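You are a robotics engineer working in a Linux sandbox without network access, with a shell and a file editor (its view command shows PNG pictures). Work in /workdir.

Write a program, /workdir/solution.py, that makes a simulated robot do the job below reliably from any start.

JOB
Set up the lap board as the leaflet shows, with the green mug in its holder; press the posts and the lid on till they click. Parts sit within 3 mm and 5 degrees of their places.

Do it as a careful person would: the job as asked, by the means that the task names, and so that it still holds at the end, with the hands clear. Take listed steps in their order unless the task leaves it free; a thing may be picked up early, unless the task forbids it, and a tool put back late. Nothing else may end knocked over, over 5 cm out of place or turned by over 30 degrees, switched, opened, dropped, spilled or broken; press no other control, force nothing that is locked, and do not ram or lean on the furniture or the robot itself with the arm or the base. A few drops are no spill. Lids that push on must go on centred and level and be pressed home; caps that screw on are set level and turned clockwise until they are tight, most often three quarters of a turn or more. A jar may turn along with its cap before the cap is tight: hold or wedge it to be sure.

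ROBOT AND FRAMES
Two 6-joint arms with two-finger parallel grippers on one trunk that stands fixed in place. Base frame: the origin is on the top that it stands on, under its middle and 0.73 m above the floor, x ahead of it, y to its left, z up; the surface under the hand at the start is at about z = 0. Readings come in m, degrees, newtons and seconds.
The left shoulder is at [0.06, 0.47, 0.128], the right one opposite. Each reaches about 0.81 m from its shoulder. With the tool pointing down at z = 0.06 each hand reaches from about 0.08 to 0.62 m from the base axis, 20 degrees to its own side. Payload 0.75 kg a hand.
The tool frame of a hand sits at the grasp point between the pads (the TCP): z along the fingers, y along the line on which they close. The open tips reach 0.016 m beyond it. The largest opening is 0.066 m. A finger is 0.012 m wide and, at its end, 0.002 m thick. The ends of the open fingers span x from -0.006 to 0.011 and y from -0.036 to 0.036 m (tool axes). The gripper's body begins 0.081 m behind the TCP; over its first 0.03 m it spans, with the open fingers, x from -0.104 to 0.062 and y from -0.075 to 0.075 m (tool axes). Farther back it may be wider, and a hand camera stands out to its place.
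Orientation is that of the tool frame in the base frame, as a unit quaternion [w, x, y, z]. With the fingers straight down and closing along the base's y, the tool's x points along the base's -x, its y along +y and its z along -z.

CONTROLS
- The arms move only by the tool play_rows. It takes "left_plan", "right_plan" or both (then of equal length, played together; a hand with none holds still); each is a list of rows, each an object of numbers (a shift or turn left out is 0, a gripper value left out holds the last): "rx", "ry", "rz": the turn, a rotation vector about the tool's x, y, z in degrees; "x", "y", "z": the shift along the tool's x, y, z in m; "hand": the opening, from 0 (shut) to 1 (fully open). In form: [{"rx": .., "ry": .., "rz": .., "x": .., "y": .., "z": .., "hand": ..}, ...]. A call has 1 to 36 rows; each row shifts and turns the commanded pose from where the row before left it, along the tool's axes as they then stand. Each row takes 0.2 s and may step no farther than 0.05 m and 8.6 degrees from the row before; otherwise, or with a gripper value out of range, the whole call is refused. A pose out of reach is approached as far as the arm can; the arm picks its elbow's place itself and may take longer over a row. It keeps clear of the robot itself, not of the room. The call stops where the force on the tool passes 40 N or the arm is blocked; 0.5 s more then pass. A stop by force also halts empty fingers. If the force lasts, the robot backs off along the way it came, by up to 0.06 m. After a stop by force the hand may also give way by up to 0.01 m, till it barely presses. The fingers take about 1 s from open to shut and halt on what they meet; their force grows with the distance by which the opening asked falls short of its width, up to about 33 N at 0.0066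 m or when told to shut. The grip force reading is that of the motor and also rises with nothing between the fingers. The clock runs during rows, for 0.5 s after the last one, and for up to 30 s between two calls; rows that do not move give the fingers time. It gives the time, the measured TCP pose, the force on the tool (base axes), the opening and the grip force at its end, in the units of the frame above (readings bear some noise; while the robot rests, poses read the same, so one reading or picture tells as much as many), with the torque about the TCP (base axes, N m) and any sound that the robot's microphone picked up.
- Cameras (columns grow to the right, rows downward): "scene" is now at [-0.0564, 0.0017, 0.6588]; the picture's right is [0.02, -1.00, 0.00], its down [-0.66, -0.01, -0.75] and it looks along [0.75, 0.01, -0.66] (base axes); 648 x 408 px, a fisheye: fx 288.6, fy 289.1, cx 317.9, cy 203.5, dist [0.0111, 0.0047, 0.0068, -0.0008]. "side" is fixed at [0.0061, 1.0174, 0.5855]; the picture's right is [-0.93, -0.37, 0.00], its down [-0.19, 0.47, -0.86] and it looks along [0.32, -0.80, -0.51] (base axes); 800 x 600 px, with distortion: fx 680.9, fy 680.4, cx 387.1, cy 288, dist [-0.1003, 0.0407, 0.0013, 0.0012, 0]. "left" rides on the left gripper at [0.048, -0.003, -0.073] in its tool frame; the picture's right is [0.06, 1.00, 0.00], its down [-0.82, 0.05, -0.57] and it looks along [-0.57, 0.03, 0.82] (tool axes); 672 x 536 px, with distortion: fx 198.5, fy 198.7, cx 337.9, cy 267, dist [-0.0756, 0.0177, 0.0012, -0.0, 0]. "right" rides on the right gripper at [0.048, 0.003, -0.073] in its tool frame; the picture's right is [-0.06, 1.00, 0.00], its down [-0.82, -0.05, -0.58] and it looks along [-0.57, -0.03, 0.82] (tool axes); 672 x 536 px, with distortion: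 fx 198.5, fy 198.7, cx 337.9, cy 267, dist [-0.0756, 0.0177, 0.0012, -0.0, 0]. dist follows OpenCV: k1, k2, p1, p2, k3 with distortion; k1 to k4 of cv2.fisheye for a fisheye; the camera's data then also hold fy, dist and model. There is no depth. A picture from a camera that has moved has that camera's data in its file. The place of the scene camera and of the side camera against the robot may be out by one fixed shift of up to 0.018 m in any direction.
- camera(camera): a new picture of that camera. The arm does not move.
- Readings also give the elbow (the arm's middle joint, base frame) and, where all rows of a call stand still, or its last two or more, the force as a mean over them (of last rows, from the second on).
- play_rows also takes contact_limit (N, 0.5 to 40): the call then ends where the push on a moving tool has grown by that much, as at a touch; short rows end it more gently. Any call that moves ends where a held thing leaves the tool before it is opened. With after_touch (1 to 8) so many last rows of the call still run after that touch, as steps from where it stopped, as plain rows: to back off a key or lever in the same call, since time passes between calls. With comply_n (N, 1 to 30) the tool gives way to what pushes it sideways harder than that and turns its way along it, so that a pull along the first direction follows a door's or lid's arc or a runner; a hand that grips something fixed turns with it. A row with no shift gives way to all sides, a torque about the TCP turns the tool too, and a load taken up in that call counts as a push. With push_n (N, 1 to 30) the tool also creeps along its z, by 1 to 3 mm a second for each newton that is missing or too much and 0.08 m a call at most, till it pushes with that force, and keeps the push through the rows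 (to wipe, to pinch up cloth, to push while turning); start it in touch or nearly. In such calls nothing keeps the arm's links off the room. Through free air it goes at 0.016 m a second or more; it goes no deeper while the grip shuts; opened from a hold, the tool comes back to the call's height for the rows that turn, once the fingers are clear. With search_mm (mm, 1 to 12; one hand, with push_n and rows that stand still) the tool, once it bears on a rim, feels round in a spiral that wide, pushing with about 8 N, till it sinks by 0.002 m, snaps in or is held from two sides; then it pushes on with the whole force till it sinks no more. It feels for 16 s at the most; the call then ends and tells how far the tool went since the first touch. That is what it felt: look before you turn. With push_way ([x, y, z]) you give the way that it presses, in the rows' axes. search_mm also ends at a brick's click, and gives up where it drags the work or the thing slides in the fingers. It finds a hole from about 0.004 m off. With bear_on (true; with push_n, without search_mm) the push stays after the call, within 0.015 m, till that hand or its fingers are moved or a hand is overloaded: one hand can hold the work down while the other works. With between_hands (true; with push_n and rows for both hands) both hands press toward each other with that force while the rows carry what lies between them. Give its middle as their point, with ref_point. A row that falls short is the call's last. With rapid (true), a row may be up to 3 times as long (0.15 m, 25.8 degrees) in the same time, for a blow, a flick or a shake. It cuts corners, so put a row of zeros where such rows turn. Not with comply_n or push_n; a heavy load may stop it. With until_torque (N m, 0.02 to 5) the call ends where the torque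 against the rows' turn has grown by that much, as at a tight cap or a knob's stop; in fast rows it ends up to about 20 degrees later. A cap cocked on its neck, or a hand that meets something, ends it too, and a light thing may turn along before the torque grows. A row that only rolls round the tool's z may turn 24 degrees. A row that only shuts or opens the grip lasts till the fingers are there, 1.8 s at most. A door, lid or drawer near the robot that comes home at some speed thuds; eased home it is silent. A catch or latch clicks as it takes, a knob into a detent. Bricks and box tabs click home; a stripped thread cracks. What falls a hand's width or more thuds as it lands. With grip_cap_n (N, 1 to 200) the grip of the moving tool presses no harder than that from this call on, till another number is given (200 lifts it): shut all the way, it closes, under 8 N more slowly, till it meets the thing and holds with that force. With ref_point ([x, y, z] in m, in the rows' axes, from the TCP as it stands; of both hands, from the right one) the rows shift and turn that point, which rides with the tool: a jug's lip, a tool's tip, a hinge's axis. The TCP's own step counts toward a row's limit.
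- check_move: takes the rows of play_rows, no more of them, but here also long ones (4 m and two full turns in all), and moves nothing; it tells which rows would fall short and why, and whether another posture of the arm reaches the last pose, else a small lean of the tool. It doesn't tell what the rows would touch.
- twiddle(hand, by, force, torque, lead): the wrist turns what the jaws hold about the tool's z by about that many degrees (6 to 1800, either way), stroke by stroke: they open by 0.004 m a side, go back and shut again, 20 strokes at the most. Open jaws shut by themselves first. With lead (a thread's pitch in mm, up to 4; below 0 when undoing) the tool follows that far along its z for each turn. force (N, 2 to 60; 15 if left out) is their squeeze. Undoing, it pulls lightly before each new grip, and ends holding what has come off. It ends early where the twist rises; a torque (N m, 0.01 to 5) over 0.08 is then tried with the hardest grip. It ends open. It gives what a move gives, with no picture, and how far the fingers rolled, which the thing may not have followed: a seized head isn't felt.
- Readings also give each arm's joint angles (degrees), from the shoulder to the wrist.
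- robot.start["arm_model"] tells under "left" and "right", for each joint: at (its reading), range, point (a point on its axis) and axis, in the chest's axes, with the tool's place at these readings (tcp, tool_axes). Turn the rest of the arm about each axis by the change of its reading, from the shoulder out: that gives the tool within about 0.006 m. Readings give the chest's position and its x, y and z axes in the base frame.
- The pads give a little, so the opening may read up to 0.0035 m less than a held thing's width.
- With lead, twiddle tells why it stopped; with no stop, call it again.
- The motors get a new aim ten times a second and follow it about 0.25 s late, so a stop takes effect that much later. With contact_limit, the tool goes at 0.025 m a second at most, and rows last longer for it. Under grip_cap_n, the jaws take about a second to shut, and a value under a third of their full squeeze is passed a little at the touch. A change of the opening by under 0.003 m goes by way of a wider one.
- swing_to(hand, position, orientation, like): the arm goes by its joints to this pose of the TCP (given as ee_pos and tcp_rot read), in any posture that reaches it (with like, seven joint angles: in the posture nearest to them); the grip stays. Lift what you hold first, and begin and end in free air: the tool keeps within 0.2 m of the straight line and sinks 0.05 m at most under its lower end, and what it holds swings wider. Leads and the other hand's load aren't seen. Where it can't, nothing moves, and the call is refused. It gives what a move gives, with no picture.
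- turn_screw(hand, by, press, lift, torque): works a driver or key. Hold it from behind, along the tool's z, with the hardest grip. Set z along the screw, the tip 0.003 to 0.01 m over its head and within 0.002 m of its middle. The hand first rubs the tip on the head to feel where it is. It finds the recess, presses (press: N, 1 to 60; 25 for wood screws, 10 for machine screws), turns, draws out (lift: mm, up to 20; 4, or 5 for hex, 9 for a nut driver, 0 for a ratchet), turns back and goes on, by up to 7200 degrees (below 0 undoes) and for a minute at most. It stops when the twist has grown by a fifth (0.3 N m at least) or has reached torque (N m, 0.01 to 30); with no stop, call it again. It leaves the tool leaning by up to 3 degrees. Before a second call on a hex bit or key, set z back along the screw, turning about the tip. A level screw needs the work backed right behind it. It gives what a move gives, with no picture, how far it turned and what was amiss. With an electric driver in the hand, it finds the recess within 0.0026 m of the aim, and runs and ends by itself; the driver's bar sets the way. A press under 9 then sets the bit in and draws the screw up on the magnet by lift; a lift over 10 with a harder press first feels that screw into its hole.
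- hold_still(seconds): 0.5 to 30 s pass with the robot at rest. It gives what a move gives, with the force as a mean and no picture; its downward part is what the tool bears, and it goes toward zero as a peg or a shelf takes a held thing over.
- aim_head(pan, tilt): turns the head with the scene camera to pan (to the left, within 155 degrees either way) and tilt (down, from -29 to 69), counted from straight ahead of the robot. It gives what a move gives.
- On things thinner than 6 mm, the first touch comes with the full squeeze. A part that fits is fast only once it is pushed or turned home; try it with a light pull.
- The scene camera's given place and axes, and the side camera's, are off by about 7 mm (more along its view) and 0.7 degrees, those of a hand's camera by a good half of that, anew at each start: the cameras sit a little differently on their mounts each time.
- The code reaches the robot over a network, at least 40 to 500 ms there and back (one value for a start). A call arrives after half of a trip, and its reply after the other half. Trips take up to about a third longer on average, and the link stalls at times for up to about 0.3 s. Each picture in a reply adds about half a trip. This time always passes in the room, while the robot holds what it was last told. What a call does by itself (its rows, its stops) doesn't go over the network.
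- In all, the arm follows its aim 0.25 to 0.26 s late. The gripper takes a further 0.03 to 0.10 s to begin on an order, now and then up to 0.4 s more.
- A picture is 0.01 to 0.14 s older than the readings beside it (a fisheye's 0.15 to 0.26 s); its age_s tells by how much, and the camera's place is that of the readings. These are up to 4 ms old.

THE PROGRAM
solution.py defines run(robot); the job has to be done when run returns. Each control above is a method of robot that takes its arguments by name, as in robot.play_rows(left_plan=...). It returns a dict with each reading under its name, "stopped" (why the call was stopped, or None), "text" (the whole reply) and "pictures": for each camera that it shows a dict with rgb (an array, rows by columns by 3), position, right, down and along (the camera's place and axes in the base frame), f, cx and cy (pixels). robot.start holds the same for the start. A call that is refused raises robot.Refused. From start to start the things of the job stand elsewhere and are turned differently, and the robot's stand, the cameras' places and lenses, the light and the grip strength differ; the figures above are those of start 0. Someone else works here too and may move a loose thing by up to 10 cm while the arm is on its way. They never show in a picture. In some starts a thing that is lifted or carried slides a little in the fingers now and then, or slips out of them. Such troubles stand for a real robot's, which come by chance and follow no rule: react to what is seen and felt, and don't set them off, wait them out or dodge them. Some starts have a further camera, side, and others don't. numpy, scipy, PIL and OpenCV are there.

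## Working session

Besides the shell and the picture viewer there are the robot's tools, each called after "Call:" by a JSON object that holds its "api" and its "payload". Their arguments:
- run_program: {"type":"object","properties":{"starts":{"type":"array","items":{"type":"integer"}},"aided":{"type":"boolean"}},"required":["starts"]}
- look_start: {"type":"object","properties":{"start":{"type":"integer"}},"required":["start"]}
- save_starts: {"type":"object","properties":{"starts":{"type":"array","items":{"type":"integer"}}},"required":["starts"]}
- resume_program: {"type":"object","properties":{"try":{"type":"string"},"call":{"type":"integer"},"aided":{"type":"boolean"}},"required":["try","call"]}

Start 0 reads:
t: 0.0
left_ee_pos: [0.3817, 0.359, 0.2904]
left_tcp_rot: [-0.009, 0.001, 1.0, 0.003]
left_ft_force: [-0.6, 0.4, 0.3]
left_torque: [0.01, 0.03, 0.02]
left_opening: 0.066
left_grip_force: 0.1
left_joint angles: [19.1, -1.8, 0.0, 80.2, 0.0, 102.7, 18.9]
left_elbow: [0.1069, 0.4551, 0.4307]
right_ee_pos: [0.3474, -0.048, 0.212]
right_tcp_rot: [-0.007, -0.005, 1.0, -0.009]
right_ft_force: [-0.3, 0.3, 0.2]
right_torque: [-0.02, 0.02, 0.03]
right_opening: 0.0662
right_grip_force: 0.1
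right_joint angles: [55.7, 36.2, 0.0, 39.0, 0.1, 106.2, 55.0]
right_elbow: [0.1893, -0.2856, 0.3349]
chest position: [-0.0, 0.0002, 0.128]
chest axes: [[1.0, 0.0, 0.0], [0.0, 1.0, 0.0], [0.0, 0.0, 1.0]]
head pan, tilt: [1.0, 41.4]
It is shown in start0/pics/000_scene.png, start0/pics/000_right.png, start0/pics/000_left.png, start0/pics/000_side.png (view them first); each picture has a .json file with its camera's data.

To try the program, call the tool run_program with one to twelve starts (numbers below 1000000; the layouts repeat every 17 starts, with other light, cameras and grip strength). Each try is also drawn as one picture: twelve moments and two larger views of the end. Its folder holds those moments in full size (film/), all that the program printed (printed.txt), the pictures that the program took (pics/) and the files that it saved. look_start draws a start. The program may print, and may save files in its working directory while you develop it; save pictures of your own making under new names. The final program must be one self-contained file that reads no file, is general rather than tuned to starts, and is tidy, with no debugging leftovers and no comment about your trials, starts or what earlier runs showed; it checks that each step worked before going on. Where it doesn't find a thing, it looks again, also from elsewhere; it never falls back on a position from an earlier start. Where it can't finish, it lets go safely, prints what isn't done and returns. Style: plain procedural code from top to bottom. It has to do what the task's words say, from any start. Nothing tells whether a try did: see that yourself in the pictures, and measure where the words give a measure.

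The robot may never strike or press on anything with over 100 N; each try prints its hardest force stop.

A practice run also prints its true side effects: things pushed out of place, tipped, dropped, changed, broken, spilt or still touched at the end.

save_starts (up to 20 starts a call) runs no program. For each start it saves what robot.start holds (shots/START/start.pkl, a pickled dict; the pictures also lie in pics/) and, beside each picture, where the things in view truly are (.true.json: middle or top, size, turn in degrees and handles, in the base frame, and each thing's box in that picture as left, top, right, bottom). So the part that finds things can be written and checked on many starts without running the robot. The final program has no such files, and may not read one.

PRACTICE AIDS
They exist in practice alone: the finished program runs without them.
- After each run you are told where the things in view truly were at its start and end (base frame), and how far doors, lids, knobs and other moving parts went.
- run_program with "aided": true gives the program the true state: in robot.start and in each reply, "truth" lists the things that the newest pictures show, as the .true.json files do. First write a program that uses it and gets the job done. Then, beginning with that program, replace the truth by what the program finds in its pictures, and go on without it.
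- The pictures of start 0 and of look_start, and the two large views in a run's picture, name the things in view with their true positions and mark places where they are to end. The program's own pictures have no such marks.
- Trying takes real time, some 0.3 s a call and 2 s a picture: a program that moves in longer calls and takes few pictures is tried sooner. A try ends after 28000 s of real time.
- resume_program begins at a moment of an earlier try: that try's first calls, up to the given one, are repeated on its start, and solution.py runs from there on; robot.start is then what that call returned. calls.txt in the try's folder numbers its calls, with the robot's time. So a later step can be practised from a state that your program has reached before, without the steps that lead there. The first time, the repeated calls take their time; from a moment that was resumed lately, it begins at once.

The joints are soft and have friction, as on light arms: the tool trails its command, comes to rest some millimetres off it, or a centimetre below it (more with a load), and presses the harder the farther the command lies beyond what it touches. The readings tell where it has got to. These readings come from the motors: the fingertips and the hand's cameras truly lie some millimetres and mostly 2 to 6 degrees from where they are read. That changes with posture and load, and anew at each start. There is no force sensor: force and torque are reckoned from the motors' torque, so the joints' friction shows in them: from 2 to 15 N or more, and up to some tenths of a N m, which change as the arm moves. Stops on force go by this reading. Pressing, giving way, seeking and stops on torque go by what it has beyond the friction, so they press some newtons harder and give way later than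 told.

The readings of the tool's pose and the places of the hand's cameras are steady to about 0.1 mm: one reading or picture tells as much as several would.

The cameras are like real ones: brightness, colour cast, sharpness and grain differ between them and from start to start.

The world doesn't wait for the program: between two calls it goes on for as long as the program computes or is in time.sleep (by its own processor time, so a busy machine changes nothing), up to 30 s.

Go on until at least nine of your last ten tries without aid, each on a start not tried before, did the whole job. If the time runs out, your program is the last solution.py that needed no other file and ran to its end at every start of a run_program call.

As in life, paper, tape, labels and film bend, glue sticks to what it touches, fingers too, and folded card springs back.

```bash
cd /workdir; ls -laR . | head -50; cat start0/pics/*.json; nproc; free -g
```

```text
.:
total 16
drwxr-xr-x  4 agent agent 4096 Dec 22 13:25 .
drwxr-xr-x 22 root  root  4096 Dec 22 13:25 ..
drwxr-xr-x  2 agent agent 4096 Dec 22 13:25 pics
drwxr-xr-x  3 agent agent 4096 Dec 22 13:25 start0

./pics:
total 8
drwxr-xr-x 2 agent agent 4096 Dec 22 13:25 .
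drwxr-xr-x 4 agent agent 4096 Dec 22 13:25 ..

./start0:
total 12
drwxr-xr-x 3 agent agent 4096 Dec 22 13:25 .
drwxr-xr-x 4 agent agent 4096 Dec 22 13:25 ..
drwxr-xr-x 2 agent agent 4096 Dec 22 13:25 pics

./start0/pics:
total 1812
drwxr-xr-x 2 agent agent   4096 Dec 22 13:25 .
drwxr-xr-x 3 agent agent   4096 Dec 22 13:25 ..
-rw-r--r-- 1 agent agent    272 Jan  1  1970 000_left.json
-rw-r--r-- 1 agent agent 414489 Jan  1  1970 000_left.png
-rw-r--r-- 1 agent agent    276 Jan  1  1970 000_right.json
-rw-r--r-- 1 agent agent 441776 Jan  1  1970 000_right.png
-rw-r--r-- 1 agent agent    274 Jan  1  1970 000_scene.json
-rw-r--r-- 1 agent agent 342005 Jan  1  1970 000_scene.png
-rw-r--r-- 1 agent agent    276 Jan  1  1970 000_side.json
-rw-r--r-- 1 agent agent 623477 Jan  1  1970 000_side.png
{"position": [0.3353, 0.355, 0.3642], "right": [-0.0578, 0.9983, 0.0086], "down": [0.8273, 0.043, 0.5601], "along": [0.5587, 0.0396, -0.8284], "f": 198.5, "cx": 337.9, "cy": 267.0, "fy": 198.7, "dist": [-0.0756, 0.0177, 0.0012, -0.0, 0], "model": "radial", "age_s": 0.043}{"position": [0.3007, -0.045, 0.2851], "right": [0.0483, 0.9986, -0.0186], "down": [0.8255, -0.0294, 0.5637], "along": [0.5624, -0.0426, -0.8258], "f": 198.5, "cx": 337.9, "cy": 267.0, "fy": 198.7, "dist": [-0.0756, 0.0177, 0.0012, -0.0, 0], "model": "radial", "age_s": 0.047}{"position": [-0.0564, 0.0017, 0.6588], "right": [0.0167, -0.9999, 0.0], "down": [-0.6616, -0.011, -0.7498], "along": [0.7497, 0.0125, -0.6617], "f": 288.6, "cx": 317.9, "cy": 203.5, "fy": 289.1, "dist": [0.0111, 0.0047, 0.0068, -0.0008], "model": "fisheye", "age_s": 0.152}{"position": [0.0061, 1.0174, 0.5855], "right": [-0.928, -0.3727, 0.0], "down": [-0.1883, 0.4689, -0.8629], "along": [0.3216, -0.8008, -0.5053], "f": 680.9, "cx": 387.1, "cy": 288.0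, "fy": 680.4, "dist": [-0.1003, 0.0407, 0.0013, 0.0012, 0], "model": "radial", "age_s": 0.079}2
               total        used        free      shared  buff/cache   available
Mem:               3           0           3           0           0           3
Swap:              0           0           0
```

View /workdir/start0/pics/000_scene.png

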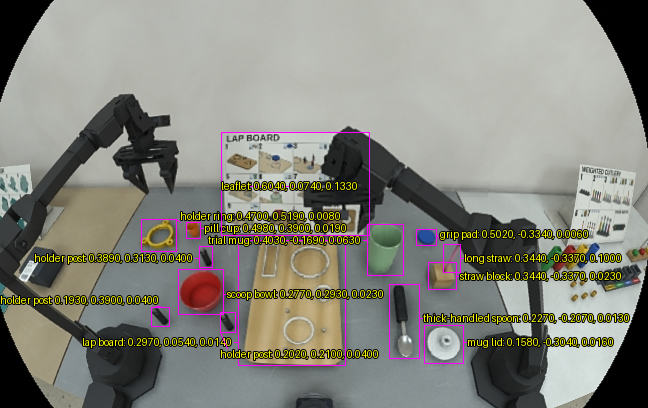

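View /workdir/start0/pics/000_right.png

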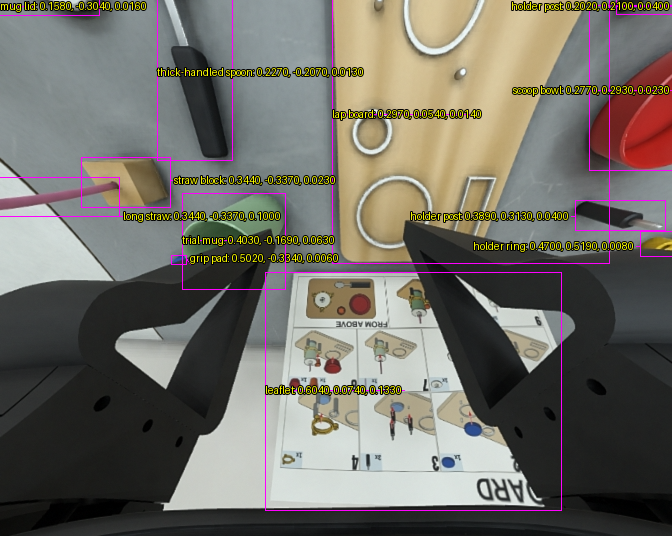

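View /workdir/start0/pics/000_left.png

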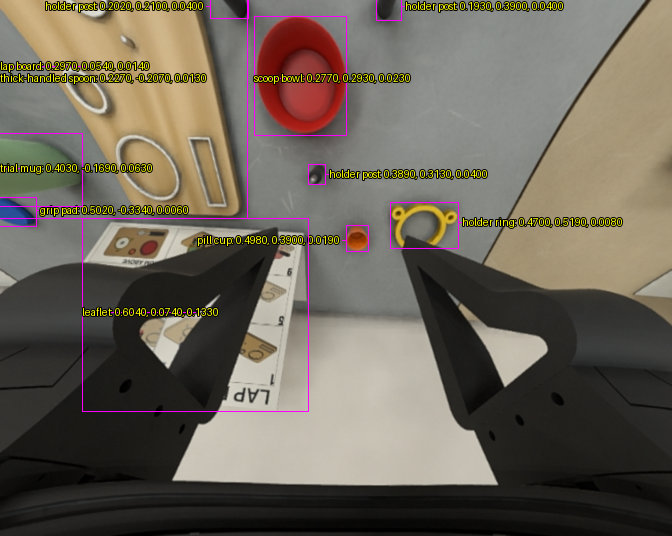

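View /workdir/start0/pics/000_side.png

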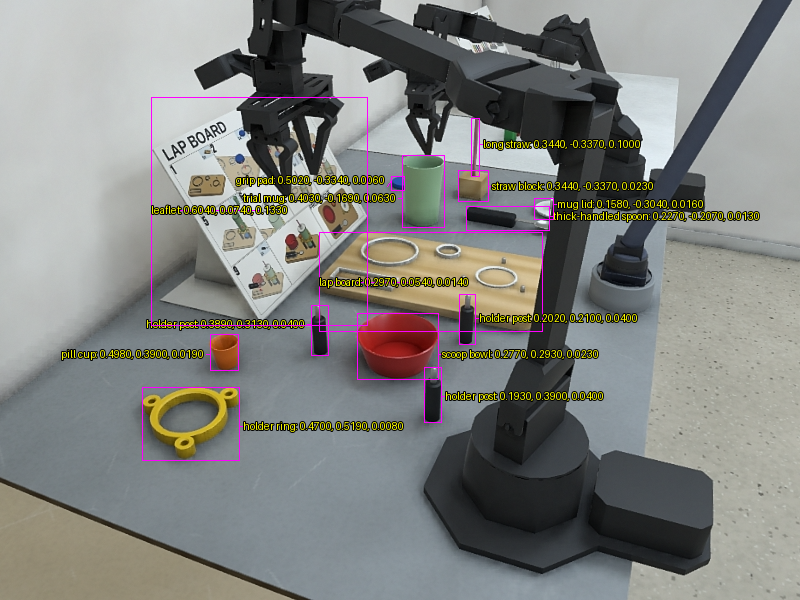

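Call:
{"api": "save_starts", "payload": {"starts": [0,1,2,3,4,5,6,7,8,9,10,11,12,13,14,15,16]}}

```text
shots/0: start.pkl, pics/000_scene.true.json, pics/000_right.true.json, pics/000_left.true.json, pics/000_side.true.json
shots/1: start.pkl, pics/000_scene.true.json, pics/000_right.true.json, pics/000_left.true.json, pics/000_side.true.json
shots/2: start.pkl, pics/000_scene.true.json, pics/000_right.true.json, pics/000_left.true.json, pics/000_side.true.json
shots/3: start.pkl, pics/000_scene.true.json, pics/000_right.true.json, pics/000_left.true.json, pics/000_side.true.json
shots/4: start.pkl, pics/000_scene.true.json, pics/000_right.true.json, pics/000_left.true.json, pics/000_side.true.json
shots/5: start.pkl, pics/000_scene.true.json, pics/000_right.true.json, pics/000_left.true.json, pics/000_side.true.json
shots/6: start.pkl, pics/000_scene.true.json, pics/000_right.true.json, pics/000_left.true.json, pics/000_side.true.json
shots/7: start.pkl, pics/000_scene.true.json, pics/000_right.true.json, pics/000_left.true.json, pics/000_side.true.json
shots/8: start.pkl, pics/000_scene.true.json, pics/000_right.true.json, pics/000_left.true.json, pics/000_side.true.json
shots/9: start.pkl, pics/000_scene.true.json, pics/000_right.true.json, pics/000_left.true.json, pics/000_side.true.json
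shots/10: start.pkl, pics/000_scene.true.json, pics/000_right.true.json, pics/000_left.true.json, pics/000_side.true.json
shots/11: start.pkl, pics/000_scene.true.json, pics/000_right.true.json, pics/000_left.true.json, pics/000_side.true.json
shots/12: start.pkl, pics/000_scene.true.json, pics/000_right.true.json, pics/000_left.true.json, pics/000_side.true.json
shots/13: start.pkl, pics/000_scene.true.json, pics/000_right.true.json, pics/000_left.true.json, pics/000_side.true.json
shots/14: start.pkl, pics/000_scene.true.json, pics/000_right.true.json, pics/000_left.true.json, pics/000_side.true.json
shots/15: start.pkl, pics/000_scene.true.json, pics/000_right.true.json, pics/000_left.true.json, pics/000_side.true.json
shots/16: start.pkl, pics/000_scene.true.json, pics/000_right.true.json, pics/000_left.true.json, pics/000_side.true.json
```

```bash
cd /workdir; ls -la shots/0 shots/0/pics; cat shots/0/pics/000_scene.true.json; python3 -c "
import pickle,numpy as np
s=pickle.load(open('shots/0/start.pkl','rb'))
for k,v in s.items():
    if k=='pictures':
        for c,p in v.items(): print(c,{a:(b.shape if a=='rgb' else b) for a,b in p.items()})
    else: print(k,repr(v))
"; python3 -V; pip list 2>/dev/null; which gcc g++ cc clang
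```

```text
shots/0:
total 4312
drwxr-xr-x  3 agent agent    4096 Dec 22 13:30 .
drwxr-xr-x 19 agent agent    4096 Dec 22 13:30 ..
drwxr-xr-x  2 agent agent    4096 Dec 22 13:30 pics
-rw-r--r--  1 agent agent 4399811 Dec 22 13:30 start.pkl

shots/0/pics:
total 1820
drwxr-xr-x 2 agent agent   4096 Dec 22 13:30 .
drwxr-xr-x 3 agent agent   4096 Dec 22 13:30 ..
-rw-r--r-- 1 agent agent    272 Jan  1  1970 000_left.json
-rw-r--r-- 1 agent agent 415793 Jan  1  1970 000_left.png
-rw-r--r-- 1 agent agent   2298 Jan  1  1970 000_left.true.json
-rw-r--r-- 1 agent agent    276 Jan  1  1970 000_right.json
-rw-r--r-- 1 agent agent 439879 Jan  1  1970 000_right.png
-rw-r--r-- 1 agent agent   2329 Jan  1  1970 000_right.true.json
-rw-r--r-- 1 agent agent    274 Jan  1  1970 000_scene.json
-rw-r--r-- 1 agent agent 331926 Jan  1  1970 000_scene.png
-rw-r--r-- 1 agent agent   2393 Jan  1  1970 000_scene.true.json
-rw-r--r-- 1 agent agent    276 Jan  1  1970 000_side.json
-rw-r--r-- 1 agent agent 623456 Jan  1  1970 000_side.png
-rw-r--r-- 1 agent agent   2392 Jan  1  1970 000_side.true.json
{"time_s": 0.0, "things": [{"name": "lap board", "centre": [0.297, 0.054, 0.014], "size": [0.36, 0.22, 0.028], "yaw": -179.0, "tilt": 0, "foot_top_z": [0.0, 0.028], "box": [238, 240, 345, 365]}, {"name": "holder ring", "centre": [0.47, 0.519, 0.008], "size": [0.122, 0.115, 0.016], "yaw": 31.0, "tilt": 0, "foot_top_z": [0.0, 0.016], "box": [141, 219, 176, 251]}, {"name": "grip pad", "centre": [0.502, -0.334, 0.006], "size": [0.058, 0.058, 0.011], "yaw": -47.0, "tilt": 0, "foot_top_z": [0.0, 0.011], "box": [416, 229, 436, 245]}, {"name": "trial mug", "centre": [0.403, -0.169, 0.063], "size": [0.082, 0.081, 0.125], "yaw": 132.0, "tilt": 0, "foot_top_z": [0.0, 0.125], "box": [367, 224, 403, 275]}, {"name":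 "long straw", "centre": [0.344, -0.337, 0.1], "size": [0.008, 0.008, 0.19], "yaw": -92.0, "tilt": 0, "foot_top_z": [0.005, 0.195], "box": [443, 244, 460, 272]}, {"name": "scoop bowl", "centre": [0.277, 0.293, 0.023], "size": [0.112, 0.11, 0.046], "yaw": -2.0, "tilt": 0, "foot_top_z": [0.0, 0.046], "box": [178, 269, 223, 314]}, {"name": "pill cup", "centre": [0.498, 0.39, 0.019], "size": [0.04, 0.04, 0.038], "yaw": -41.0, "tilt": 0, "foot_top_z": [0.0, 0.038], "box": [186, 222, 200, 238]}, {"name": "thick-handled spoon", "centre": [0.227, -0.207, 0.013], "size": [0.189, 0.036, 0.025], "yaw": 178.0, "tilt": 0, "foot_top_z": [0.0, 0.025], "box": [389, 284, 419, 358]}, {"name": "holder post", "centre": [0.193, 0.39, 0.04], "size": [0.02, 0.02, 0.079], "yaw": 113.0, "tilt": 0, "foot_top_z": [0.0, 0.079], "box": [151, 307, 169, 326]}, {"name": "holder post", "centre": [0.202, 0.21, 0.04], "size": [0.02, 0.02, 0.079], "yaw": 85.0, "tilt": 0, "foot_top_z": [0.0, 0.079], "box": [220, 312, 235, 332]}, {"name": "holder post", "centre": [0.389, 0.313, 0.04], "size": [0.02, 0.02, 0.079], "yaw": 128.0, "tilt": 0, "foot_top_z": [0.0, 0.079], "box": [199, 246, 212, 267]}, {"name": "mug lid", "centre": [0.158, -0.304, 0.016], "size": [0.085, 0.085, 0.031], "yaw": -70.0, "tilt": 0, "foot_top_z": [0.0, 0.031], "box": [424, 325, 463, 363]}, {"name": "leaflet", "centre": [0.604, 0.074, 0.133], "size": [0.42, 0.193, 0.265], "yaw": -90.0, "tilt": 0, "foot_top_z": [0.0, 0.265], "box": [221, 132, 369, 235]}, {"name": "straw block", "centre": [0.344, -0.337, 0.023], "size": [0.052, 0.052, 0.045], "yaw": -92.0, "tilt": 0, "foot_top_z": [0.0, 0.045], "box": [428, 262, 456, 289]}]}stopped None
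text 't: 0.0\nleft_ee_pos: [0.3817, 0.359, 0.2904]\nleft_tcp_rot: [-0.009, 0.001, 1.0, 0.003]\nleft_ft_force: [-0.6, 0.4, 0.3]\nleft_torque: [0.01, 0.03, 0.02]\nleft_opening: 0.066\nleft_grip_force: 0.1\nleft_joint angles: [19.1, -1.8, 0.0, 80.2, 0.0, 102.7, 18.9]\nleft_elbow: [0.1069, 0.4551, 0.4307]\nright_ee_pos: [0.3474, -0.048, 0.212]\nright_tcp_rot: [-0.007, -0.005, 1.0, -0.009]\nright_ft_force: [-0.3, 0.3, 0.2]\nright_torque: [-0.02, 0.02, 0.03]\nright_opening: 0.0662\nright_grip_force: 0.1\nright_joint angles: [55.7, 36.2, 0.0, 39.0, 0.1, 106.2, 55.0]\nright_elbow: [0.1893, -0.2856, 0.3349]\nchest position: [-0.0, 0.0002, 0.128]\nchest axes: [[1.0, 0.0, 0.0], [0.0, 1.0, 0.0], [0.0, 0.0, 1.0]]\nhead pan, tilt: [1.0, 41.4]'
t 0.0
left_ee_pos [0.3817, 0.359, 0.2904]
left_tcp_rot [-0.009, 0.001, 1.0, 0.003]
left_ft_force [-0.6, 0.4, 0.3]
left_torque [0.01, 0.03, 0.02]
left_opening 0.066
left_grip_force 0.1
left_joint angles [19.1, -1.8, 0.0, 80.2, 0.0, 102.7, 18.9]
left_elbow [0.1069, 0.4551, 0.4307]
right_ee_pos [0.3474, -0.048, 0.212]
right_tcp_rot [-0.007, -0.005, 1.0, -0.009]
right_ft_force [-0.3, 0.3, 0.2]
right_torque [-0.02, 0.02, 0.03]
right_opening 0.0662
right_grip_force 0.1
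right_joint angles [55.7, 36.2, 0.0, 39.0, 0.1, 106.2, 55.0]
right_elbow [0.1893, -0.2856, 0.3349]
chest position [-0.0, 0.0002, 0.128]
chest axes [[1.0, 0.0, 0.0], [0.0, 1.0, 0.0], [0.0, 0.0, 1.0]]
head pan, tilt [1.0, 41.4]
scene {'position': array([-0.0564,  0.0017,  0.6588]), 'right': array([ 0.0167, -0.9999,  0.    ]), 'down': array([-0.6616, -0.011 , -0.7498]), 'along': array([ 0.7497,  0.0125, -0.6617]), 'f': 288.6, 'cx': 317.9, 'cy': 203.5, 'fy': 289.1, 'dist': array([ 0.0111,  0.0047,  0.0068, -0.0008]), 'model': 'fisheye', 'age_s': 0.152, 'rgb': (408, 648, 3)}
right {'position': array([ 0.3007, -0.045 ,  0.2851]), 'right': array([ 0.0483,  0.9986, -0.0186]), 'down': array([ 0.8255, -0.0294,  0.5637]), 'along': array([ 0.5624, -0.0426, -0.8258]), 'f': 198.5, 'cx': 337.9, 'cy': 267.0, 'fy': 198.7, 'dist': array([-0.0756,  0.0177,  0.0012, -0.    ,  0.    ]), 'model': 'radial', 'age_s': 0.047, 'rgb': (536, 672, 3)}
left {'position': array([0.3353, 0.355 , 0.3642]), 'right': array([-0.0578,  0.9983,  0.0086]), 'down': array([0.8273, 0.043 , 0.5601]), 'along': array([ 0.5587,  0.0396, -0.8284]), 'f': 198.5, 'cx': 337.9, 'cy': 267.0, 'fy': 198.7, 'dist': array([-0.0756,  0.0177,  0.0012, -0.    ,  0.    ]), 'model': 'radial', 'age_s': 0.043, 'rgb': (536, 672, 3)}
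side {'position': array([0.0061, 1.0174, 0.5855]), 'right': array([-0.928 , -0.3727,  0.    ]), 'down': array([-0.1883,  0.4689, -0.8629]), 'along': array([ 0.3216, -0.8008, -0.5053]), 'f': 680.9, 'cx': 387.1, 'cy': 288.0, 'fy': 680.4, 'dist': array([-0.1003,  0.0407,  0.0013,  0.0012,  0.    ]), 'model': 'radial', 'age_s': 0.079, 'rgb': (600, 800, 3)}
arm_model {'left': {'at': [19.07, -1.76, 0.0, 80.17, -0.05, 102.72, 18.9], 'range': [[-175.0, 175.0], [-104.0, 70.0], [0.0, 0.0], [2.0, 178.0], [-175.0, 175.0], [-105.0, 126.0], [-175.0, 175.0]], 'point': [[0.06, 0.47, -0.048], [0.06, 0.47, 0.0], [0.06, 0.47, 0.0], [0.1075, 0.4536, 0.3017], [0.2927, 0.3895, 0.3419], [0.3853, 0.3575, 0.362], [0.3834, 0.3583, 0.2573]], 'axis': [[0.0, 0.0, -1.0], [0.3268, 0.9451, 0.0], [0.0, 0.0, 0.0], [0.3268, 0.9451, 0.0], [-0.9258, 0.3201, -0.2009], [0.3266, 0.9452, 0.0008], [0.0185, -0.0072, 0.9998]], 'slides': [False, False, False, False, False, False, False], 'tcp': [0.3817, 0.359, 0.1623], 'tool_axes': [[-0.9998, 0.002, 0.0177], [0.0021, 1.0, 0.0072], [-0.0177, 0.0072, -0.9998]]}, 'right': {'at': [55.71, 36.21, 0.0, 38.97, 0.1, 106.15, 55.05], 'range': [[-175.0, 175.0], [-104.0, 70.0], [0.0, 0.0], [2.0, 178.0], [-175.0, 175.0], [-105.0, 126.0], [-175.0, 175.0]], 'point': [[0.06, -0.47, -0.048], [0.06, -0.47, 0.0], [0.06, -0.47, 0.0], [0.1869, -0.2839, 0.2069], [0.2958, -0.1241, 0.2581], [0.3503, -0.0443, 0.2836], [0.3488, -0.0462, 0.1789]], 'axis': [[0.0, 0.0, 1.0], [-0.8262, 0.5634, 0.0], [0.0, 0.0, 0.0], [-0.8262, 0.5634, 0.0], [0.5446, 0.7987, 0.2557], [-0.8265, 0.563, 0.0017], [-0.0145, -0.0183, -0.9997]], 'slides': [False, False, False, False, False, False, False], 'tcp': [0.3475, -0.0479, 0.084], 'tool_axes': [[-0.9998, -0.0111, 0.0139], [-0.0114, 0.9998, -0.0181], [-0.0137, -0.0183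, -0.9997]]}}
Python 3.13.15which: no gcc in (/usr/local/sbin:/usr/local/bin:/usr/sbin:/usr/bin:/sbin:/bin)
which: no g++ in (/usr/local/sbin:/usr/local/bin:/usr/sbin:/usr/bin:/sbin:/bin)
which: no cc in (/usr/local/sbin:/usr/local/bin:/usr/sbin:/usr/bin:/sbin:/bin)
which: no clang in (/usr/local/sbin:/usr/local/bin:/usr/sbin:/usr/bin:/sbin:/bin)
```

```bash
cd /workdir; mkdir -p tmp; python3 -c "
import cv2,numpy as np
ims=[cv2.imread(f'shots/{i}/pics/000_scene.png') for i in range(17)]
ims.append(ims[0]*0)
for i,m in enumerate(ims): cv2.putText(m,str(i),(60,40),0,1,(0,0,255),2)
for k in range(3):
    cv2.imwrite(f'tmp/sc{k}.png',np.vstack([np.hstack(ims[k*6+r*2:k*6+r*2+2]) for r in range(3)]))
"
```

```text
(no output)
```

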